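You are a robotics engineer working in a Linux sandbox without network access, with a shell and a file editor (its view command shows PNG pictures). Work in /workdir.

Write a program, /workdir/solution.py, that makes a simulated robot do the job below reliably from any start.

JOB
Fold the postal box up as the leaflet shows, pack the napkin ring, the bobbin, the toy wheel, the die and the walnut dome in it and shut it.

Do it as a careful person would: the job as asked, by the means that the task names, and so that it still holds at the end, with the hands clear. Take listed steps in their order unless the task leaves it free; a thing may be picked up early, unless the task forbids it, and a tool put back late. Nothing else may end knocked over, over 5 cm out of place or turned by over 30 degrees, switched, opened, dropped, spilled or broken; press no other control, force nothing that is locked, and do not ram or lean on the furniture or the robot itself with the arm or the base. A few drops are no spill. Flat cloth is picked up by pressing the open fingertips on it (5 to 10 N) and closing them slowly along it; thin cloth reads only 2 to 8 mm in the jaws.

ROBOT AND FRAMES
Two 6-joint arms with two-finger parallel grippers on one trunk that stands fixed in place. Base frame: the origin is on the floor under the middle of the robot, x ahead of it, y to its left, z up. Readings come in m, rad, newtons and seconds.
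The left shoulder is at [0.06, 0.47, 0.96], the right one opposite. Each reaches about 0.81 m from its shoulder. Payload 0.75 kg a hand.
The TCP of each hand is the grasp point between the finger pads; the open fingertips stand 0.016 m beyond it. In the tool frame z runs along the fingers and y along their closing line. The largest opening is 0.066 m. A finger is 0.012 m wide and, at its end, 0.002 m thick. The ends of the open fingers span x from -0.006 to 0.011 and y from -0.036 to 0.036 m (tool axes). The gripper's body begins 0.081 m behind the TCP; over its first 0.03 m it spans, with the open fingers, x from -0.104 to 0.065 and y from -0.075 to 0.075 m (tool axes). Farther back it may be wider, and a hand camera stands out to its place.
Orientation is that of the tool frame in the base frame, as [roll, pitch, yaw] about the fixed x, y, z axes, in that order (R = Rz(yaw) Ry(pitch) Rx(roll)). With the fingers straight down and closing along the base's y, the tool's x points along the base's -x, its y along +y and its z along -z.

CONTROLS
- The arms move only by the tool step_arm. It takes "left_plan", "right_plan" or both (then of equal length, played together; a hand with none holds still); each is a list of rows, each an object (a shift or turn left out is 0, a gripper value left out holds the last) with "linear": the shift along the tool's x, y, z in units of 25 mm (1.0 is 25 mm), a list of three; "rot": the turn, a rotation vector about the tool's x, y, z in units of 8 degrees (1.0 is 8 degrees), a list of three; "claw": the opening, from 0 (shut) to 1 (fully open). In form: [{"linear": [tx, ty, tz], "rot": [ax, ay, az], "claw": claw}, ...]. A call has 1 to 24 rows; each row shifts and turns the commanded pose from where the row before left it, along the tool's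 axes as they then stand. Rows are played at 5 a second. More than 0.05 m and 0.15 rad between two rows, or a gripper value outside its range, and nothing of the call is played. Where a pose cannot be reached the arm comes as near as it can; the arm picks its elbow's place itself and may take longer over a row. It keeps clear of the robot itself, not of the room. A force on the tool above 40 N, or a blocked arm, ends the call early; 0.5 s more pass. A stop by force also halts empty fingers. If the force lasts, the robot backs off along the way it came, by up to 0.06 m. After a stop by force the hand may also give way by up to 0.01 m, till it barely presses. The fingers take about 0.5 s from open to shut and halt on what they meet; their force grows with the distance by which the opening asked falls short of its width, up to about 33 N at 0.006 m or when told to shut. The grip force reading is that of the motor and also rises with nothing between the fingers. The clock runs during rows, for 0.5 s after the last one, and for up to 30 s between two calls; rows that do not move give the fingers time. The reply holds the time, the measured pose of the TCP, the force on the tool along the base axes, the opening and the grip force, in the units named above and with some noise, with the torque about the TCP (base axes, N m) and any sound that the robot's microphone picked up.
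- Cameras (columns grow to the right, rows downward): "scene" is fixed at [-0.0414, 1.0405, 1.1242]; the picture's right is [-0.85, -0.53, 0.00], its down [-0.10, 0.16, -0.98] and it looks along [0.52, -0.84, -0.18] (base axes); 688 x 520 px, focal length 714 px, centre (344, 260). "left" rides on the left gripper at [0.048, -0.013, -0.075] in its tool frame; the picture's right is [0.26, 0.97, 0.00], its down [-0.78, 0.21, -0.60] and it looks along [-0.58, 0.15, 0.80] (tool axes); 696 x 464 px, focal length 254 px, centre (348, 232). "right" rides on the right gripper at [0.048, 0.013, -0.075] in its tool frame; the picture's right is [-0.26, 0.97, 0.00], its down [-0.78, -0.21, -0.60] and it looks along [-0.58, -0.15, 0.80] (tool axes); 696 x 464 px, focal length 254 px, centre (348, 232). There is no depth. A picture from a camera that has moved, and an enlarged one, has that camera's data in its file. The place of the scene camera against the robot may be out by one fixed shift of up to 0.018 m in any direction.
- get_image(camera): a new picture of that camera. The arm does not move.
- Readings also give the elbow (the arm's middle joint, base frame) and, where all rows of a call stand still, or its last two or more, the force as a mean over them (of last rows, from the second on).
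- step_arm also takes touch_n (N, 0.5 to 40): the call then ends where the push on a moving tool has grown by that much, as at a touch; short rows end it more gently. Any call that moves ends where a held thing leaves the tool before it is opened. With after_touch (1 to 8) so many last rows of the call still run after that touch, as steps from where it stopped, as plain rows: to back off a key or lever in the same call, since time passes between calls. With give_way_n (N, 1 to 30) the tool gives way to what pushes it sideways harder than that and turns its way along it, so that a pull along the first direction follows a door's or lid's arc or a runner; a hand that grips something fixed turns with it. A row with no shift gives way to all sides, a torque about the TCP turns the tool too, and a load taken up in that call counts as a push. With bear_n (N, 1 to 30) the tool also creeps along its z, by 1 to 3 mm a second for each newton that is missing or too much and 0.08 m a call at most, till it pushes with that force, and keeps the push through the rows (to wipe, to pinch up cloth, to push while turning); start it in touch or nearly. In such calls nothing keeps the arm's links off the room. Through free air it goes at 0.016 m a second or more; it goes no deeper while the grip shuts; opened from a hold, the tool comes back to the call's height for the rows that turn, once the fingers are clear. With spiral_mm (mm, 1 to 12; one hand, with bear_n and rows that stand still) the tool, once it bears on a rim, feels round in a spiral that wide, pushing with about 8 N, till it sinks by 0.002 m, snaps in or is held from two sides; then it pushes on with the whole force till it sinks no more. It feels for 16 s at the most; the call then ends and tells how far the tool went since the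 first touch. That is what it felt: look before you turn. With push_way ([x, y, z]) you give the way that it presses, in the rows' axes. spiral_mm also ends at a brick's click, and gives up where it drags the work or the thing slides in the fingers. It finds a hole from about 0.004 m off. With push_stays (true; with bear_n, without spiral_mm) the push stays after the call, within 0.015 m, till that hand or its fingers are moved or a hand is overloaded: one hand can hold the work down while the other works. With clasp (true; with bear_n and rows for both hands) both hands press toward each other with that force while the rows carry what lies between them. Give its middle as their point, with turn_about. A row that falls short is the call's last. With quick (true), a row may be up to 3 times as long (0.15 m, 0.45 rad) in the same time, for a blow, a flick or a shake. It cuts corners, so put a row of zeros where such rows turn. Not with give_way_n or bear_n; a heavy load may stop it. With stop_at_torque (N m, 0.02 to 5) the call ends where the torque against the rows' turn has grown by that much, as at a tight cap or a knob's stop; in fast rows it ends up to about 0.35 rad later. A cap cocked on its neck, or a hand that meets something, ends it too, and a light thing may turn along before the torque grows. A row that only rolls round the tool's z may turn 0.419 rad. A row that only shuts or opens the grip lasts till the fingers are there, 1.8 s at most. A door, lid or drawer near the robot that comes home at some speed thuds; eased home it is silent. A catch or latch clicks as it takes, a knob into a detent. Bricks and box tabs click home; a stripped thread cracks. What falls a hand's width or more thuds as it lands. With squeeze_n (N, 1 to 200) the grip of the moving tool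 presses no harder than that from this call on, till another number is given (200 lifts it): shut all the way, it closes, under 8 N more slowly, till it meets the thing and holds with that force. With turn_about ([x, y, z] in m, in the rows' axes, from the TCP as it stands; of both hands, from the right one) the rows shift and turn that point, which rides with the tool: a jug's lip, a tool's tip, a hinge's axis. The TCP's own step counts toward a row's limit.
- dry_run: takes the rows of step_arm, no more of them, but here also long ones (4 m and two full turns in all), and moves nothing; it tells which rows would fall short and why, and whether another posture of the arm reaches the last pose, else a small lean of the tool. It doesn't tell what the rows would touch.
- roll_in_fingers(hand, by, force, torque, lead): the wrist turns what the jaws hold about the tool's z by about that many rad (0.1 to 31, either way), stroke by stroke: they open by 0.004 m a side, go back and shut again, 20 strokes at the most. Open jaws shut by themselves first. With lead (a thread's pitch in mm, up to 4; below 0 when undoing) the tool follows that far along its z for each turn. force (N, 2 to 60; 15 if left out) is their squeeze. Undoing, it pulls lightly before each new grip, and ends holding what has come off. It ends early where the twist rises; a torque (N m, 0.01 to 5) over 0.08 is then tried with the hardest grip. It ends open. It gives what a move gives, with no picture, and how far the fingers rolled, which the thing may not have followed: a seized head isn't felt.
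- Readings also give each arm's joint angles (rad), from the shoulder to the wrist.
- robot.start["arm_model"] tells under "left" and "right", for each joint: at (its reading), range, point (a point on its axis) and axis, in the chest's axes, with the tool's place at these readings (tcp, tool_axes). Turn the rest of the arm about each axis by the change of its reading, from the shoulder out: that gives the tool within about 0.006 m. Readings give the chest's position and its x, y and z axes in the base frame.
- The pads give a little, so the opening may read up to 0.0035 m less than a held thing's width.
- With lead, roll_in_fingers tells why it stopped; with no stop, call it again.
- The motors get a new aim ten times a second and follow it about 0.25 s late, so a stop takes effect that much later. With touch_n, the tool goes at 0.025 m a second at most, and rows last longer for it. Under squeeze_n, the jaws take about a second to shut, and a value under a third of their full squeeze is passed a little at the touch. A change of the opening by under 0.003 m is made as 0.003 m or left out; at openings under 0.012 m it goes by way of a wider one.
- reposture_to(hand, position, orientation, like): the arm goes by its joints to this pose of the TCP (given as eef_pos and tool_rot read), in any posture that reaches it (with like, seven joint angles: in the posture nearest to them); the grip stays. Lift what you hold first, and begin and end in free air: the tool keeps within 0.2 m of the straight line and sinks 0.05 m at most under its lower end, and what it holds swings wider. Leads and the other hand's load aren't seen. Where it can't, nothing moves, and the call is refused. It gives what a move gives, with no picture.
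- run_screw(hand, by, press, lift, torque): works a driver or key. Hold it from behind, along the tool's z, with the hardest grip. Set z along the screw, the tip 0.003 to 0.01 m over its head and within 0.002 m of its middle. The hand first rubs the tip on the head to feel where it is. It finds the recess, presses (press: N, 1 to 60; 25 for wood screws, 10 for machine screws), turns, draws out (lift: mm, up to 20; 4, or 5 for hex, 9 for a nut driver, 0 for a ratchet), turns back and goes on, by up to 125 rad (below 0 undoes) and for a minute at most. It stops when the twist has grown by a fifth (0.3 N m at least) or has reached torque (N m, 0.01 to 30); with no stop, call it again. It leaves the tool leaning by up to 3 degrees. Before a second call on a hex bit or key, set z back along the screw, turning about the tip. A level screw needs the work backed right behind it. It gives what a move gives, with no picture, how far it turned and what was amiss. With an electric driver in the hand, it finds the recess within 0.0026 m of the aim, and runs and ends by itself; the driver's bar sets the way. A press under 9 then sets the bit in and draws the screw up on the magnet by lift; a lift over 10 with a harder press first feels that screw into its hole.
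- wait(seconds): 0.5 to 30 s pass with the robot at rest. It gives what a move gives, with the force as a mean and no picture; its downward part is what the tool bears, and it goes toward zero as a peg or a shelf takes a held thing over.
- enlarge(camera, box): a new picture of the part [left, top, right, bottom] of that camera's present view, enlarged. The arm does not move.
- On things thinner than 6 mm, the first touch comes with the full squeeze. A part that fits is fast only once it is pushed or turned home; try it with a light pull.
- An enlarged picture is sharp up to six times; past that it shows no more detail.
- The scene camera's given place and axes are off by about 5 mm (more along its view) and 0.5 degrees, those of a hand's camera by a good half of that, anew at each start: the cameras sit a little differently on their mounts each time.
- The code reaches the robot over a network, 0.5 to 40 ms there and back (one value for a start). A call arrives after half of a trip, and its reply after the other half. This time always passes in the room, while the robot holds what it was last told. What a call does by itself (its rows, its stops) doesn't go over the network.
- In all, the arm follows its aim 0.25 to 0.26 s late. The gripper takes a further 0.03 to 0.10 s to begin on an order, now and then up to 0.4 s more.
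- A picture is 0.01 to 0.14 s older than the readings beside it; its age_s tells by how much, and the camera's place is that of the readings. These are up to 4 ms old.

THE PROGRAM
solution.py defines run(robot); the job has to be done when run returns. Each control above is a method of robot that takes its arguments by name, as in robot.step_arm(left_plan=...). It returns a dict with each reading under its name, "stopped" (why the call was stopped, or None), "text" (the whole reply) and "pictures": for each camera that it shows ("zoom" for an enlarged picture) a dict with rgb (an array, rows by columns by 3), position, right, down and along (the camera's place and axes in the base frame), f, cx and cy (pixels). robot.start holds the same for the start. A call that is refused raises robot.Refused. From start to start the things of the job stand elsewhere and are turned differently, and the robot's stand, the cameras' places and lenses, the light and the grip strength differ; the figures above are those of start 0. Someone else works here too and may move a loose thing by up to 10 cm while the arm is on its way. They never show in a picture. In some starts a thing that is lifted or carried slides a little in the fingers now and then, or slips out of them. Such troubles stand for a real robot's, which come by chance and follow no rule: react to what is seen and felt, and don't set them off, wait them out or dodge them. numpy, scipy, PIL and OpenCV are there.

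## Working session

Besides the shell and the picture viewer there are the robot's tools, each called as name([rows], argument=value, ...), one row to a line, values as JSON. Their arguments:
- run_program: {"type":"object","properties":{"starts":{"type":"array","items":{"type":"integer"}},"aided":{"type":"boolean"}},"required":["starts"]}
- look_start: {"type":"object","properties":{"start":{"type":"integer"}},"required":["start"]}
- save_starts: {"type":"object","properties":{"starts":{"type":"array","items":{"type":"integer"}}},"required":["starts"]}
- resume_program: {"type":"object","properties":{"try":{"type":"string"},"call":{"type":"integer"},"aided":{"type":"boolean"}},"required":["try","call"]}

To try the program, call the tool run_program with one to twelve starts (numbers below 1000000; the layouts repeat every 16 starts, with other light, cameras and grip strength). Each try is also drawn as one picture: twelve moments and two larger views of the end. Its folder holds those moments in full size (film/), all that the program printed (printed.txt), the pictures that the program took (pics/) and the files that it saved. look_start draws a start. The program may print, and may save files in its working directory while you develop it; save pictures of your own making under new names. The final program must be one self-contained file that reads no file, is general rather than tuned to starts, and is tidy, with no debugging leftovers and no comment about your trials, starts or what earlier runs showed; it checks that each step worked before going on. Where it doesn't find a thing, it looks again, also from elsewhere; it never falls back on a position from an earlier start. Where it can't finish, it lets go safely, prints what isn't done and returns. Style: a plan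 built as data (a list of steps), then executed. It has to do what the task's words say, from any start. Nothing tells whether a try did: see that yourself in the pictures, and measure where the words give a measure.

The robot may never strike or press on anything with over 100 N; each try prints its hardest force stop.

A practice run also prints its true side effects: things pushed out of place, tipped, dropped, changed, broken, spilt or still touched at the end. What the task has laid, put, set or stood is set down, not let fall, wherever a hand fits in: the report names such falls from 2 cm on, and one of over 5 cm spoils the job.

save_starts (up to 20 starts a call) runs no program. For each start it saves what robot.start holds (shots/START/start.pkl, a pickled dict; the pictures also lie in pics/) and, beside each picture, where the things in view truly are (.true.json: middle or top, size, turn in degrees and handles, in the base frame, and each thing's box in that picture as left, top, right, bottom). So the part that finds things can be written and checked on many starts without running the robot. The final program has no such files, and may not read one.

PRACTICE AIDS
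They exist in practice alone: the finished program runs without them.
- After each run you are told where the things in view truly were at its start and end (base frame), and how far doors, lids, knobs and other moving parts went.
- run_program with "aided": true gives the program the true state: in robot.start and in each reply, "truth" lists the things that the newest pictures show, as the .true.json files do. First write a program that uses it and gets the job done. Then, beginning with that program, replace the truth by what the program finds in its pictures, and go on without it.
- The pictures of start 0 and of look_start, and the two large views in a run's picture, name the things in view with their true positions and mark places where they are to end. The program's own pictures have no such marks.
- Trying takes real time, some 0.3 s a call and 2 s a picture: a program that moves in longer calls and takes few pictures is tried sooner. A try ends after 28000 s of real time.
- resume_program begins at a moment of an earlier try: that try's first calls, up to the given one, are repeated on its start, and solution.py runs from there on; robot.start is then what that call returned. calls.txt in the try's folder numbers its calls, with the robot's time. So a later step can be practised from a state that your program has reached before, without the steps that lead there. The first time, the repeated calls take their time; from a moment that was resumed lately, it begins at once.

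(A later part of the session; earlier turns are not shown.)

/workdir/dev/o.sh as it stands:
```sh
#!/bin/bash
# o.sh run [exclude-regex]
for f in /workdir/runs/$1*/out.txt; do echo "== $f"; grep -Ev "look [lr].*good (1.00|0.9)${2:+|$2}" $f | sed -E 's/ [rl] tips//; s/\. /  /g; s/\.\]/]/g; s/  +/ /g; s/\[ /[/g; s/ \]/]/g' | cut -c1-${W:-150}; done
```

run_program(starts=[1,2,3,4,5,6], aided=true)

```text
start 1: the program ran to its end; ended at 187 s after 68 calls; force stops 0; side effects: none; picture: runs/090_start1/film.png
truly, at the start (base frame, m): postal box middle [0.262, -0.194, 0.741], turned 120.0 degrees; napkin ring middle [0.415, 0.015, 0.754], turned -128.0 degrees; postal box inside top [0.26, -0.195, 0.743], turned 120.0 degrees; bobbin middle [0.496, 0.049, 0.756], turned -125.0 degrees; toy wheel middle [0.463, -0.054, 0.75], turned -127.0 degrees; die middle [0.575, -0.016, 0.755], turned -102.0 degrees; walnut dome middle [0.571, -0.095, 0.754], turned -138.0 degrees; postal box front wall middle [0.356, -0.141, 0.741], turned to -0.0 degrees (shut 90.0, open 0.0); postal box left front ear middle [0.408, -0.229, 0.741], turned to -0.0 degrees (shut 90.0, open 0.0); postal box wall top middle [0.377, -0.129, 0.741], turned to -0.0 degrees (shut 90.0, open 0.0); postal box inner wall middle [0.399, -0.116, 0.741], turned to 0.0 degrees (shut 90.0, open 0.0); leaflet middle [0.423, -0.413, 0.873], turned -132.0 degrees; postal box left side middle [0.313, -0.284, 0.741], turned to 0.0 degrees (shut 90.0, open 0.0); postal box right front ear middle [0.306, -0.05, 0.741], turned to -0.0 degrees (shut 90.0, open 0.0); postal box right side middle [0.21, -0.105, 0.741], turned to 0.0 degrees (shut 90.0, open 0.0); postal box left back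 ear middle [0.219, -0.337, 0.741], turned to 0.0 degrees (shut 90.0, open 0.0)
truly, at the end (base frame, m): postal box middle [0.262, -0.194, 0.741], turned 120.0 degrees; napkin ring middle [0.557, -0.176, 0.754], turned -158.0 degrees; postal box inside top [0.26, -0.195, 0.743], turned 120.0 degrees; bobbin middle [0.639, -0.12, 0.756], turned -140.0 degrees; toy wheel middle [0.258, -0.393, 0.75], turned 142.0 degrees; die middle [0.575, -0.016, 0.755], turned -102.0 degrees; walnut dome middle [0.571, -0.095, 0.754], turned -138.0 degrees; leaflet middle [0.423, -0.413, 0.873], turned -132.0 degrees; postal box left back ear middle [0.219, -0.337, 0.741], turned to 0.0 degrees (shut 90.0, open 0.0); postal box left lid wing middle [0.122, -0.382, 0.741], turned to 0.0 degrees (shut 90.0, open 0.0); brass corner pin middle [0.518, 0.378, 0.788], turned -135.0 degrees; postal box left side middle [0.313, -0.284, 0.741], turned to 0.0 degrees (shut 90.0, open 0.0); brass corner pin middle [0.552, 0.412, 0.788], turned -135.0 degrees; brass corner pin middle [0.552, 0.344, 0.788], turned -135.0 degrees; postal box back wall middle [0.167, -0.248, 0.741], turned to -0.0 degrees (shut 90.0, open 0.0); postal box lid middle [0.078, -0.299, 0.741], turned to 0.0 degrees (shut 90.0, open 0.0)
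truly, parts that move: postal box front wall turns from 90 (shut) to 0 (open) degrees: -0 at the start, -0 to -0 on the way, -0 at the end; postal box left front ear turns from 90 (shut) to 0 (open) degrees: -0 at the start, -0 to -0 on the way, -0 at the end; postal box wall top turns from 90 (shut) to 0 (open) degrees: -0 at the start, -0 to -0 on the way, -0 at the end; postal box inner wall turns from 90 (shut) to 0 (open) degrees: 0 at the start, 0 to 0 on the way, 0 at the end; postal box left side turns from 90 (shut) to 0 (open) degrees: 0 at the start, 0 to 0 on the way, 0 at the end; postal box right front ear turns from 90 (shut) to 0 (open) degrees: -0 at the start, -0 to -0 on the way, -0 at the end; postal box right side turns from 90 (shut) to 0 (open) degrees: 0 at the start, 0 to 0 on the way, 0 at the end; postal box left back ear turns from 90 (shut) to 0 (open) degrees: 0 at the start, 0 to 0 on the way, 0 at the end

start 2: the program ran to its end; ended at 161 s after 52 calls; force stops 0; side effects: none; picture: runs/090_start2/film.png
truly, at the start (base frame, m): postal box middle [0.293, -0.206, 0.741], turned 138.0 degrees; napkin ring middle [0.449, 0.036, 0.754], turned -128.0 degrees; postal box inside top [0.292, -0.207, 0.743], turned 138.0 degrees; bobbin middle [0.49, 0.09, 0.756], turned -117.0 degrees; toy wheel middle [0.46, -0.045, 0.75], turned -143.0 degrees; die middle [0.545, -0.037, 0.755], turned -132.0 degrees; walnut dome middle [0.59, -0.097, 0.754], turned -157.0 degrees; leaflet middle [0.411, -0.426, 0.873], turned -135.0 degrees; postal box left side middle [0.369, -0.275, 0.741], turned to 0.0 degrees (shut 90.0, open 0.0); postal box left front ear middle [0.444, -0.194, 0.741], turned to -0.0 degrees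 (shut 90.0, open 0.0); postal box right front ear middle [0.292, -0.055, 0.741], turned to -0.0 degrees (shut 90.0, open 0.0); postal box left back ear middle [0.296, -0.355, 0.741], turned to 0.0 degrees (shut 90.0, open 0.0); postal box inner wall middle [0.4, -0.089, 0.741], turned to 0.0 degrees (shut 90.0, open 0.0); postal box wall top middle [0.383, -0.107, 0.741], turned to 0.0 degrees (shut 90.0, open 0.0); postal box front wall middle [0.366, -0.126, 0.741], turned to -0.0 degrees (shut 90.0, open 0.0); postal box back wall middle [0.22, -0.286, 0.741], turned to -0.0 degrees (shut 90.0, open 0.0)
truly, at the end (base frame, m): postal box middle [0.293, -0.206, 0.741], turned 138.0 degrees; napkin ring middle [0.66, -0.152, 0.754], turned -144.0 degrees; postal box inside top [0.292, -0.207, 0.743], turned 138.0 degrees; bobbin middle [0.49, 0.09, 0.756], turned -117.0 degrees; toy wheel middle [0.563, -0.165, 0.75], turned -175.0 degrees; die middle [0.545, -0.037, 0.755], turned -132.0 degrees; walnut dome middle [0.59, -0.097, 0.754], turned -157.0 degrees; leaflet middle [0.411, -0.426, 0.873], turned -135.0 degrees; postal box left lid wing middle [0.218, -0.427, 0.741], turned to 0.0 degrees (shut 90.0, open 0.0); postal box left back ear middle [0.296, -0.355, 0.741], turned to 0.0 degrees (shut 90.0, open 0.0); postal box lid middle [0.151, -0.362, 0.741], turned to 0.0 degrees (shut 90.0, open 0.0); postal box back wall middle [0.22, -0.286, 0.741], turned to -0.0 degrees (shut 90.0, open 0.0); brass corner pin middle [0.518, 0.378, 0.788], turned -135.0 degrees; postal box left side middle [0.369, -0.275, 0.741], turned to 0.0 degrees (shut 90.0, open 0.0); brass corner pin middle [0.552, 0.412, 0.788], turned -135.0 degrees; brass corner pin middle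 [0.552, 0.344, 0.788], turned -135.0 degrees
truly, parts that move: postal box left side turns from 90 (shut) to 0 (open) degrees: 0 at the start, 0 to 0 on the way, 0 at the end; postal box left front ear turns from 90 (shut) to 0 (open) degrees: -0 at the start, -0 to -0 on the way, -0 at the end; postal box right front ear turns from 90 (shut) to 0 (open) degrees: -0 at the start, -0 to -0 on the way, -0 at the end; postal box left back ear turns from 90 (shut) to 0 (open) degrees: 0 at the start, 0 to 0 on the way, 0 at the end; postal box inner wall turns from 90 (shut) to 0 (open) degrees: 0 at the start, 0 to 0 on the way, 0 at the end; postal box wall top turns from 90 (shut) to 0 (open) degrees: 0 at the start, 0 to 0 on the way, 0 at the end; postal box front wall turns from 90 (shut) to 0 (open) degrees: -0 at the start, -0 to -0 on the way, -0 at the end; postal box back wall turns from 90 (shut) to 0 (open) degrees: -0 at the start, -0 to -0 on the way, -0 at the end

start 3: the program ran to its end; ended at 165 s after 52 calls; force stops 0; side effects: none; picture: runs/090_start3/film.png
truly, at the start (base frame, m): postal box middle [0.255, -0.203, 0.741], turned 140.0 degrees; napkin ring middle [0.468, 0.046, 0.754], turned -119.0 degrees; postal box inside top [0.254, -0.204, 0.743], turned 140.0 degrees; bobbin middle [0.523, 0.001, 0.756], turned -124.0 degrees; toy wheel middle [0.474, -0.061, 0.75], turned -117.0 degrees; die middle [0.605, -0.07, 0.755], turned -96.0 degrees; walnut dome middle [0.562, -0.12, 0.754], turned -128.0 degrees; leaflet middle [0.421, -0.423, 0.873], turned -136.0 degrees; postal box left side middle [0.334, -0.269, 0.741], turned to 0.0 degrees (shut 90.0, open 0.0); postal box left back ear middle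 [0.265, -0.352, 0.741], turned to 0.0 degrees (shut 90.0, open 0.0); postal box left front ear middle [0.405, -0.184, 0.741], turned to -0.0 degrees (shut 90.0, open 0.0); postal box right front ear middle [0.247, -0.052, 0.741], turned to -0.0 degrees (shut 90.0, open 0.0); postal box inner wall middle [0.356, -0.082, 0.741], turned to 0.0 degrees (shut 90.0, open 0.0); postal box wall top middle [0.34, -0.101, 0.741], turned to 0.0 degrees (shut 90.0, open 0.0); postal box back wall middle [0.185, -0.286, 0.741], turned to -0.0 degrees (shut 90.0, open 0.0); postal box left lid wing middle [0.189, -0.427, 0.741], turned to 0.0 degrees (shut 90.0, open 0.0)
truly, at the end (base frame, m): postal box middle [0.255, -0.203, 0.741], turned 140.0 degrees; napkin ring middle [0.628, -0.151, 0.754], turned -150.0 degrees; postal box inside top [0.254, -0.204, 0.743], turned 140.0 degrees; bobbin middle [0.523, 0.001, 0.756], turned -124.0 degrees; toy wheel middle [0.596, 0.134, 0.75], turned -84.0 degrees; die middle [0.605, -0.07, 0.755], turned -96.0 degrees; walnut dome middle [0.562, -0.12, 0.754], turned -128.0 degrees; leaflet middle [0.421, -0.423, 0.873], turned -136.0 degrees; postal box left lid wing middle [0.189, -0.427, 0.741], turned to 0.0 degrees (shut 90.0, open 0.0); postal box left back ear middle [0.265, -0.352, 0.741], turned to 0.0 degrees (shut 90.0, open 0.0); brass corner pin middle [0.518, 0.378, 0.788], turned -135.0 degrees; postal box lid middle [0.119, -0.365, 0.741], turned to 0.0 degrees (shut 90.0, open 0.0); brass corner pin middle [0.552, 0.412, 0.788], turned -135.0 degrees; postal box back wall middle [0.185, -0.286, 0.741], turned to -0.0 degrees (shut 90.0, open 0.0); postal box left side middle [0.334, -0.269, 0.741], turned to 0.0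 degrees (shut 90.0, open 0.0); brass corner pin middle [0.552, 0.344, 0.788], turned -135.0 degrees
truly, parts that move: postal box left side turns from 90 (shut) to 0 (open) degrees: 0 at the start, 0 to 0 on the way, 0 at the end; postal box left back ear turns from 90 (shut) to 0 (open) degrees: 0 at the start, 0 to 0 on the way, 0 at the end; postal box left front ear turns from 90 (shut) to 0 (open) degrees: -0 at the start, -0 to -0 on the way, -0 at the end; postal box right front ear turns from 90 (shut) to 0 (open) degrees: -0 at the start, -0 to -0 on the way, -0 at the end; postal box inner wall turns from 90 (shut) to 0 (open) degrees: 0 at the start, 0 to 0 on the way, 0 at the end; postal box wall top turns from 90 (shut) to 0 (open) degrees: 0 at the start, 0 to 0 on the way, 0 at the end; postal box back wall turns from 90 (shut) to 0 (open) degrees: -0 at the start, -0 to -0 on the way, -0 at the end; postal box left lid wing turns from 90 (shut) to 0 (open) degrees: 0 at the start, 0 to 0 on the way, 0 at the end

start 4: the program ran to its end; ended at 195 s after 67 calls; force stops 0; side effects: none; picture: runs/090_start4/film.png
truly, at the start (base frame, m): postal box middle [0.295, -0.21, 0.741], turned 130.0 degrees; napkin ring middle [0.428, 0.033, 0.754], turned -147.0 degrees; postal box inside top [0.294, -0.211, 0.743], turned 130.0 degrees; bobbin middle [0.492, 0.074, 0.756], turned -161.0 degrees; toy wheel middle [0.491, -0.021, 0.75], turned -155.0 degrees; die middle [0.563, -0.118, 0.755], turned -114.0 degrees; walnut dome middle [0.592, -0.06, 0.754], turned -144.0 degrees; leaflet middle [0.407, -0.428, 0.873], turned -133.0 degrees; postal box left side middle [0.361, -0.289, 0.741], turned to 0.0 degrees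 (shut 90.0, open 0.0); postal box left front ear middle [0.446, -0.218, 0.741], turned to -0.0 degrees (shut 90.0, open 0.0); postal box left back ear middle [0.279, -0.358, 0.742], turned to 0.0 degrees (shut 90.0, open 0.0); postal box right front ear middle [0.313, -0.06, 0.741], turned to -0.0 degrees (shut 90.0, open 0.0); postal box front wall middle [0.378, -0.14, 0.741], turned to 0.0 degrees (shut 90.0, open 0.0); postal box wall top middle [0.397, -0.124, 0.741], turned to 0.0 degrees (shut 90.0, open 0.0); postal box inner wall middle [0.416, -0.109, 0.741], turned to 0.0 degrees (shut 90.0, open 0.0); postal box back wall middle [0.212, -0.28, 0.741], turned to -0.0 degrees (shut 90.0, open 0.0)
truly, at the end (base frame, m): postal box middle [0.295, -0.21, 0.741], turned 130.0 degrees; napkin ring middle [0.551, 0.158, 0.754], turned -148.0 degrees; postal box inside top [0.294, -0.211, 0.743], turned 130.0 degrees; bobbin middle [0.56, -0.192, 0.756], turned 109.0 degrees; toy wheel middle [0.633, -0.153, 0.75], turned -170.0 degrees; die middle [0.563, -0.118, 0.755], turned -114.0 degrees; walnut dome middle [0.592, -0.06, 0.754], turned -144.0 degrees; leaflet middle [0.407, -0.428, 0.873], turned -133.0 degrees; postal box left lid wing middle [0.191, -0.419, 0.741], turned to 0.0 degrees (shut 90.0, open 0.0); postal box left back ear middle [0.279, -0.358, 0.742], turned to 0.0 degrees (shut 90.0, open 0.0); brass corner pin middle [0.518, 0.378, 0.788], turned -135.0 degrees; postal box lid middle [0.133, -0.346, 0.741], turned to 0.0 degrees (shut 90.0, open 0.0); brass corner pin middle [0.552, 0.412, 0.788], turned -135.0 degrees; postal box left side middle [0.361, -0.289, 0.741], turned to 0.0 degrees (shut 90.0, open 0.0); postal box back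 wall middle [0.212, -0.28, 0.741], turned to -0.0 degrees (shut 90.0, open 0.0); brass corner pin middle [0.552, 0.344, 0.788], turned -135.0 degrees
truly, parts that move: postal box left side turns from 90 (shut) to 0 (open) degrees: 0 at the start, 0 to 0 on the way, 0 at the end; postal box left front ear turns from 90 (shut) to 0 (open) degrees: -0 at the start, -0 to -0 on the way, -0 at the end; postal box left back ear turns from 90 (shut) to 0 (open) degrees: 0 at the start, 0 to 0 on the way, 0 at the end; postal box right front ear turns from 90 (shut) to 0 (open) degrees: -0 at the start, -0 to -0 on the way, -0 at the end; postal box front wall turns from 90 (shut) to 0 (open) degrees: 0 at the start, 0 to 0 on the way, 0 at the end; postal box wall top turns from 90 (shut) to 0 (open) degrees: 0 at the start, 0 to 0 on the way, 0 at the end; postal box inner wall turns from 90 (shut) to 0 (open) degrees: 0 at the start, 0 to 0 on the way, 0 at the end; postal box back wall turns from 90 (shut) to 0 (open) degrees: -0 at the start, -0 to -0 on the way, -0 at the end

start 5: the program ran to its end; ended at 259 s after 100 calls; force stops 0; side effects: none; picture: runs/090_start5/film.png
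truly, at the start (base frame, m): postal box middle [0.314, -0.273, 0.741], turned 130.0 degrees; napkin ring middle [0.455, 0.01, 0.754], turned -165.0 degrees; postal box inside top [0.312, -0.274, 0.743], turned 130.0 degrees; bobbin middle [0.572, -0.046, 0.756], turned -160.0 degrees; toy wheel middle [0.501, -0.078, 0.75], turned -154.0 degrees; die middle [0.609, -0.084, 0.755], turned -137.0 degrees; walnut dome middle [0.552, -0.155, 0.754], turned -124.0 degrees; leaflet middle [0.445, -0.469, 0.873], turned -135.0 degrees; postal box left front ear middle [0.464, -0.281, 0.741], turned to -0.0 degrees (shut 90.0, open 0.0); postal box left side middle [0.38, -0.352, 0.741], turned to 0.0 degrees (shut 90.0, open 0.0); postal box front wall middle [0.397, -0.203, 0.741], turned to -0.0 degrees (shut 90.0, open 0.0); postal box wall top middle [0.416, -0.187, 0.741], turned to 0.0 degrees (shut 90.0, open 0.0); postal box inner wall middle [0.435, -0.172, 0.741], turned to 0.0 degrees (shut 90.0, open 0.0); postal box left back ear middle [0.297, -0.421, 0.741], turned to 0.0 degrees (shut 90.0, open 0.0); postal box right front ear middle [0.332, -0.123, 0.741], turned to -0.0 degrees (shut 90.0, open 0.0); postal box back wall middle [0.23, -0.342, 0.741], turned to -0.0 degrees (shut 90.0, open 0.0)
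truly, at the end (base frame, m): postal box middle [0.314, -0.273, 0.741], turned 130.0 degrees; napkin ring middle [0.526, 0.056, 0.754], turned -164.0 degrees; postal box inside top [0.312, -0.274, 0.743], turned 130.0 degrees; bobbin middle [0.655, -0.225, 0.756], turned 180.0 degrees; toy wheel middle [0.585, -0.238, 0.75], turned 175.0 degrees; die middle [0.609, -0.084, 0.755], turned -137.0 degrees; walnut dome middle [0.6, -0.165, 0.754], turned -124.0 degrees; leaflet middle [0.445, -0.469, 0.873], turned -135.0 degrees; postal box left back ear middle [0.297, -0.421, 0.742], turned to 0.1 degrees (shut 90.0, open 0.0); postal box left lid wing middle [0.209, -0.482, 0.742], turned to -0.0 degrees (shut 90.0, open 0.0); postal box back wall middle [0.23, -0.342, 0.742], turned to 0.0 degrees (shut 90.0, open 0.0); postal box lid middle [0.151, -0.408, 0.742], turned to -0.0 degrees (shut 90.0, open 0.0); postal box left side middle [0.38, -0.352, 0.742], turned to 0.0 degrees (shut 90.0, open 0.0); postal box right back ear middle [0.166, -0.264, 0.748], turned to -1.3 degrees (shut 90.0, open 0.0); postal box right side middle [0.248, -0.195, 0.749], turned to 19.2 degrees (shut 90.0, open 0.0); postal box left front ear middle [0.464, -0.282, 0.742], turned to 0.0 degrees (shut 90.0, open 0.0)
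truly, parts that move: postal box left front ear turns from 90 (shut) to 0 (open) degrees: -0 at the start, -0 to -0 on the way, 0 at the end; postal box left side turns from 90 (shut) to 0 (open) degrees: 0 at the start, 0 to 0 on the way, 0 at the end; postal box front wall turns from 90 (shut) to 0 (open) degrees: -0 at the start, -0 to -0 on the way, 0 at the end; postal box wall top turns from 90 (shut) to 0 (open) degrees: 0 at the start, 0 to 0 on the way, -0 at the end; postal box inner wall turns from 90 (shut) to 0 (open) degrees: 0 at the start, 0 to 0 on the way, -0 at the end; postal box left back ear turns from 90 (shut) to 0 (open) degrees: 0 at the start, 0 to 0.1 on the way, 0.1 at the end; postal box right front ear turns from 90 (shut) to 0 (open) degrees: -0 at the start, -0 to -0 on the way, 0 at the end; postal box back wall turns from 90 (shut) to 0 (open) degrees: -0 at the start, -0 to 0.2 on the way, 0 at the end

start 6: the program ran to its end; ended at 170 s after 60 calls; force stops 0; side effects: none; picture: runs/090_start6/film.png
truly, at the start (base frame, m): postal box middle [0.271, -0.194, 0.741], turned 127.0 degrees; napkin ring middle [0.447, -0.059, 0.754], turned -137.0 degrees; postal box inside top [0.27, -0.195, 0.743], turned 127.0 degrees; bobbin middle [0.453, 0.067, 0.756], turned -118.0 degrees; toy wheel middle [0.491, -0.11, 0.75], turned -134.0 degrees; die middle [0.597, -0.049, 0.755], turned -134.0 degrees; walnut dome middle [0.56, -0.086, 0.754], turned -141.0 degrees; leaflet middle [0.42, -0.425, 0.873], turned -135.0 degrees; postal box right front ear middle [0.298, -0.045, 0.741], turned to -0.0 degrees (shut 90.0, open 0.0); postal box left side middle [0.332, -0.277, 0.741], turned to 0.0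 degrees (shut 90.0, open 0.0); postal box left front ear middle [0.421, -0.211, 0.741], turned to -0.0 degrees (shut 90.0, open 0.0); postal box inner wall middle [0.398, -0.1, 0.741], turned to 0.0 degrees (shut 90.0, open 0.0); postal box wall top middle [0.378, -0.114, 0.741], turned to -0.0 degrees (shut 90.0, open 0.0); postal box front wall middle [0.358, -0.129, 0.741], turned to -0.0 degrees (shut 90.0, open 0.0); postal box left back ear middle [0.246, -0.34, 0.741], turned to 0.0 degrees (shut 90.0, open 0.0); postal box back wall middle [0.184, -0.258, 0.741], turned to -0.0 degrees (shut 90.0, open 0.0)
truly, at the end (base frame, m): postal box middle [0.271, -0.194, 0.741], turned 127.0 degrees; napkin ring middle [0.626, -0.151, 0.754], turned -137.0 degrees; postal box inside top [0.27, -0.195, 0.743], turned 127.0 degrees; bobbin middle [0.554, -0.165, 0.756], turned -163.0 degrees; toy wheel middle [0.264, -0.408, 0.75], turned 152.0 degrees; die middle [0.597, -0.049, 0.755], turned -134.0 degrees; walnut dome middle [0.56, -0.086, 0.754], turned -141.0 degrees; leaflet middle [0.42, -0.425, 0.873], turned -135.0 degrees; postal box left back ear middle [0.246, -0.34, 0.741], turned to 0.0 degrees (shut 90.0, open 0.0); postal box left lid wing middle [0.155, -0.396, 0.741], turned to 0.0 degrees (shut 90.0, open 0.0); postal box left side middle [0.332, -0.277, 0.741], turned to 0.0 degrees (shut 90.0, open 0.0); postal box back wall middle [0.184, -0.258, 0.741], turned to -0.0 degrees (shut 90.0, open 0.0); postal box lid middle [0.101, -0.32, 0.741], turned to 0.0 degrees (shut 90.0, open 0.0)
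truly, parts that move: postal box right front ear turns from 90 (shut) to 0 (open) degrees: -0 at the start, -0 to -0 on the way, -0 at the end; postal box left side turns from 90 (shut) to 0 (open) degrees: 0 at the start, 0 to 0 on the way, 0 at the end; postal box left front ear turns from 90 (shut) to 0 (open) degrees: -0 at the start, -0 to -0 on the way, -0 at the end; postal box inner wall turns from 90 (shut) to 0 (open) degrees: 0 at the start, 0 to 0 on the way, 0 at the end; postal box wall top turns from 90 (shut) to 0 (open) degrees: -0 at the start, -0 to -0 on the way, -0 at the end; postal box front wall turns from 90 (shut) to 0 (open) degrees: -0 at the start, -0 to -0 on the way, -0 at the end; postal box left back ear turns from 90 (shut) to 0 (open) degrees: 0 at the start, 0 to 0 on the way, 0 at the end; postal box back wall turns from 90 (shut) to 0 (open) degrees: -0 at the start, -0 to -0 on the way, -0 at the end
```

```bash
cd /workdir; W=170 dev/o.sh 090_start1; W=170 dev/o.sh 090_start5
```

```text
== /workdir/runs/090_start1/out.txt
 T 3 {box: (0.262, -0.194, 30.0, 0), napkin ring: (0.415, 0.015, 0.754, 0), bobbin: (0.496, 0.049, 0.756, 0), toy wheel: (0.463, -0.054, 0.75, 0), die: (0.575, -0.016, 0.
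 room angle 43.8 before 0.122 behind 0.374 ends [-0.6 0.51] leaflet 0.47 [0.356 -0.34] 227
 items toy 2.9 0.89 [4.7 -1.6] bob 4.0 0.86 [7.2 -2.6] nap 4.8 0.82 [5.7 -2.6] wal 4.9 0.81 [6.2 -5.6] die 5.9 0.77 [8.2 -5.1]
 room angle 44.2 before 0.122 behind 0.374 ends [-0.6 0.51] leaflet 0.47 [0.356 -0.34] 227
 items toy 3.3 0.87 [3.5 -1.2] bob 4.1 0.86 [6 0.3] wal 4.8 0.82 [5 -2.7] nap 4.9 0.82 [5 -1.2] die 5.9 0.77 [7 -3.7]
 room angle 45.5 before 0.118 behind 0.378 ends [-0.6 0.51] leaflet 0.48 [0.36 -0.34] 227
 items toy 3.1 0.88 [2.2 1.6] bob 3.8 0.87 [1.7 3.1] wal 4.6 0.82 [3.7 2.6] nap 4.7 0.83 [1.7 0.1] die 5.9 0.77 [2.7 1.6]
 items toy 2.1 0.92 [-0.6 0.7] wal 9.0 0.79 [7.4 83.2] nap 9.1 0.70 [-0.6 1.2] die 16.3 0.48 [-402.1 -220.3]
 items toy 2.1 0.92 [-0.6 0.7] bob 2.5 0.91 [-0.6 1.2] wal 9.0 0.79 [7.4 83.2] nap 9.1 0.70 [-0.6 1.2] die 16.3 0.48 [-402.1 -220.3]
 28 look: no fit
 items die 2.0 0.93 [-0.6 1.2] toy 2.1 0.92 [-0.6 0.7] bob 2.5 0.91 [-0.1 1.7] wal 3.4 0.89 [0.4 -0.3] nap 9.1 0.70 [-0.6 1.2]
MARK 28 70s 43s [0] fold the right side to 24 degrees
 route from [0.05 0.323] 30 -> [0.17 0.321] 34 right cost 0.00 score 1.30 {'most': 44} (1, 0)
 33 spot napkin ring 0.89 moved [0.8 0] err [0.2 1.2] {'toy': 26.9, 'bob': 33.0, 'wal': 32.6, 'nap': 3.1, 'die': 30.5}
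 36 took napkin ring: [225 89.5 4.1] [253.7 118.5 3.9] lag [-0.1 0.7 3.1] F [-4 -3 1] w 40.8/0.0 sq 16
 42 left napkin ring: [239.1 -129.7 65.8] [287.3 -116.5 65.6] lag [0.9 -0 1.2] F [1 1 -2] w 49.9/49.8 sq 0
 route from [0.05 0.323] 30 -> [0.17 0.321] 34 right cost 0.00 score 1.30 {'most': 44} (1, 0)
 T 44 {napkin ring: (0.557, -0.176, 0.754, 0)}
 44 spot toy wheel 0.94 moved [0 0] err [-0.6 0.7] {'toy': 1.7, 'bob': 15.2, 'wal': 7.8, 'nap': 19.4, 'die': 10.1}
 47 took toy wheel: [227.5 10.9 2.2] [261.5 30.7 2.1] lag [0.3 0.5 3.8] F [-5 -2 1] w 39.4/0.0 sq 16
 54 left toy wheel: [-101 -144.7 67.8] [-76.4 -186.5 67.8] lag [-0.9 -0.8 -2.8] F [0 -0 -3] w 48.5/48.4 sq 0
 route from [0.05 0.323] 30 -> [0.17 0.321] 34 right cost 0.00 score 1.30 {'most': 44} (1, 0)
 T 57 {toy wheel: (0.258, -0.393, 0.75, 0)}
 57 spot bobbin 0.95 moved [0.7 0] err [0.6 1.7] {'toy': 15.5, 'bob': 2.3, 'wal': 16.7, 'nap': 14.2, 'die': 13.7}
 60 took bobbin: [329 112.9 21.2] [337.6 81.6 21.3] lag [-2.7 0.6 -2.9] F [-3 -1 2] w 32.4/0.0 sq 16
 66 left bobbin: [358.3 -102.9 79.4] [358.4 -144.2 79.3] lag [1 1.4 2.5] F [8 0 -2] w 41.3/41.4 sq 0
 route from [0.05 0.323] 30 -> [0.17 0.321] 34 right cost 0.00 score 1.30 {'most': 44} (1, 0)
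Traceback (most recent call last):
 File "/workdir/src/m_run.py", line 55, in carry_out
 way = planner.prepare(steps)
 File "/workdir/src/l_plan.py", line 315, in prepare
 self.drag(place)
 ~~~~~~~~~^^^^^^^
 File "/workdir/src/l_plan.py", line 247, in drag
 spots += [(-180, 0), (-240, 0)] * (bend(world.angles, "back wall") < 3)
 ~~~~~~~~~~~~~~~~~~~~~~~^~~~~~~~~~~~~~~~~~~~~~~~~~~~~~~~~~~~~~~
TypeError: can't multiply sequence by non-int of type 'numpy.bool'
== /workdir/runs/090_start5/out.txt
 T 4 {box: (0.314, -0.273, 40.0, 0), napkin ring: (0.455, 0.01, 0.754, 0), bobbin: (0.572, -0.046, 0.756, 0), toy wheel: (0.501, -0.078, 0.75, 0), die: (0.609, -0.084, 0.
 room angle 45.7 before 0.162 behind 0.334 ends [-0.6 0.53] leaflet 0.35 [0.372 -0.412] 225
 items wal 1.7 0.93 [2.5 2.9] bob 3.1 0.89 [0.5 1.4] toy 3.7 0.87 [1 2.9] die 3.9 0.86 [1 1.9] nap 5.2 0.81 [0.5 4.9]
 room angle 45.1 before 0.162 behind 0.330 ends [-0.6 0.53] leaflet 0.35 [0.392 -0.392] 225
 items wal 1.6 0.94 [1.1 2.4] bob 2.8 0.90 [0.6 -0.1] toy 4.0 0.86 [0.1 1.4] die 4.0 0.86 [-0.4 -0.1] nap 5.3 0.81 [0.6 0.9]
 room angle 44.7 before 0.166 behind 0.326 ends [-0.6 0.53] leaflet 0.35 [0.372 -0.412] 225
 items wal 1.8 0.93 [0.5 2.7] bob 3.0 0.90 [0.5 0.2] toy 4.1 0.86 [-0.5 1.7] die 4.2 0.85 [0.5 1.7] nap 5.4 0.80 [-0 3.7]
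 items toy 1.6 0.94 [0.2 -0.6] die 2.6 0.90 [-0.3 -1.6] wal 3.7 0.87 [-0.3 -1.1] bob 4.5 0.83 [-0.3 -1.1] nap 8.1 0.71 [0.7 -0.1]
 items toy 1.6 0.94 [-0.3 -0.4] die 2.6 0.90 [-0.8 -1.4] wal 2.8 0.90 [0.7 -2.4] bob 4.5 0.83 [-0.8 -0.9] nap 6.9 0.79 [0.2 0.6]
MARK 26 60s 46s [0] fold the right side to 24 degrees
 route from [0.034 0.418] 40 -> here right cost 0.06 score 0.87 {'most': 44} (1, 10)
 33 touch: [-0.8 128.6 -1.6] [-0.4 62.7 1.4] lag [0.6 -0.1 0.9] F [-4 -1 9] w 66.0/66.0 sq 0
 36 down: [-0.6 127 -1.6] [-0.2 63.8 1.1] lag [-0.2 -1.5 1.2] F [1 3 23] w 63.3/62.5 sq 1
 38 pry 1 60.3: [-0.6 125 2.1] [-0.5 64.8 1] lag [0 0.1 1.5] F [3 9 31] w 60.2/50.4 sq 15
 39 pry 9 59.5: [-0.5 123.8 10.1] [-0.5 64.9 1.3] lag [-0.2 -0.1 1.4] F [2 9 27] w 59.5/50.4 sq 15
 40 pry 18 58.1: [-0.5 120 19.4] [-0.5 64.5 1.5] lag [-0 0.4 1.3] F [4 9 29] w 58.3/50.4 sq 11
 41 pry 27 56.4: [-0.5 114.6 27.1] [-0.6 64.2 2] lag [-0.1 0.6 1.3] F [1 7 27] w 56.3/50.4 sq 8
 42 pry 36 55.1: [-0.1 102 28.9] [-0.3 64.4 2.4] lag [-0.4 4 3.8] F [1 4 21] w 46.0/47.3 sq 0
 T 46 {right side: 19, right back ear: -1}
 route from [0.035 0.419] 40 -> [0.133 0.352] 44 right cost 0.00 score 1.30 {'most': 44} (1, 0)
 49 spot toy wheel 0.97 moved [0.8 0] err [-0.2 -0.6] {'wal': 7.4, 'bob': 14.9, 'toy': 0.9, 'die': 8.6, 'nap': 20.4}
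 52 took toy wheel: [250.9 17.4 1.5] [283.4 40.3 1.4] lag [1.3 0.9 4.2] F [1 1 3] w 39.8/0.0 sq 16
 58 left toy wheel: [205.6 -140.8 61.9] [254.2 -136.6 61.6] lag [1.5 -2.3 4.1] F [-0 -0 -3] w 48.8/48.8 sq 0
 route from [0.035 0.419] 40 -> [0.193 0.376] 56 right cost 0.00 score 1.30 {'most': 44} (1, 0)
 T 60 {toy wheel: (0.585, -0.238, 0.75, 0)}
 60 spot walnut dome 0.90 moved [0 2.3] err [0 -0.3] {'wal': 3.0, 'bob': 7.7, 'toy': 5.3, 'die': 13.2, 'nap': 21.6}
 63 took walnut dome: [246.1 -74.4 5.5] [277.5 -52.2 5.8] lag [-2.5 1.2 0.1] F [-3 -0 2] w 38.5/0.0 sq 16
 69 left walnut dome: [263.2 -108.3 64.1] [301.8 -80.6 64] lag [0.4 1.8 4.4] F [9 -1 -2] w 47.5/47.5 sq 0
 route from [0.035 0.419] 40 -> [0.193 0.376] 56 right cost 0.00 score 1.30 {'most': 44} (1, 0)
 T 74 {walnut dome: (0.6, -0.165, 0.754, 0)}
 74 spot napkin ring 0.88 moved [-3.8 -1.5] err [-4.3 -1.1] {'wal': 15.4, 'bob': 17.5, 'toy': 17.5, 'die': 18.2, 'nap': 5.5}
 77 took napkin ring: [301.7 129.8 0.2] [262.3 136.4 0.3] lag [2.8 -4.2 6.4] F [0 4 1] w 40.0/0.0 sq 16
 83 left napkin ring: [392.3 128.2 63.4] [344 136.1 63.2] lag [0.6 -0.5 1.4] F [2 -9 -1] w 49.0/49.0 sq 0
 route from [0.035 0.419] 40 -> [0.193 0.376] 56 right cost 0.00 score 1.30 {'most': 44} (1, 0)
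 T 88 {napkin ring: (0.526, 0.056, 0.754, 0)}
 88 spot bobbin 0.96 moved [0.7 0.7] err [-0.8 -0.4] {'wal': 9.5, 'bob': 1.1, 'toy': 11.6, 'die': 14.2, 'nap': 22.0}
 91 took bobbin: [339.5 -6.4 20.1] [360.5 18.8 20.3] lag [-2.2 0.1 -1.1] F [-8 -1 2] w 32.8/0.0 sq 16
 97 left bobbin: [271.1 -183 76.9] [305 -159.1 76.4] lag [1.2 -0.4 2] F [7 -1 -3] w 41.5/41.5 sq 0
 route from [0.035 0.419] 40 -> [0.193 0.376] 56 right cost 0.00 score 1.30 {'most': 44} (1, 0)
Traceback (most recent call last):
 File "/workdir/src/m_run.py", line 55, in carry_out
 way = planner.prepare(steps)
 File "/workdir/src/l_plan.py", line 315, in prepare
 self.drag(place)
 ~~~~~~~~~^^^^^^^
 File "/workdir/src/l_plan.py", line 247, in drag
 spots += [(-180, 0), (-240, 0)] * (bend(world.angles, "back wall") < 3)
 ~~~~~~~~~~~~~~~~~~~~~~~^~~~~~~~~~~~~~~~~~~~~~~~~~~~~~~~~~~~~~~
TypeError: can't multiply sequence by non-int of type 'numpy.bool'
```

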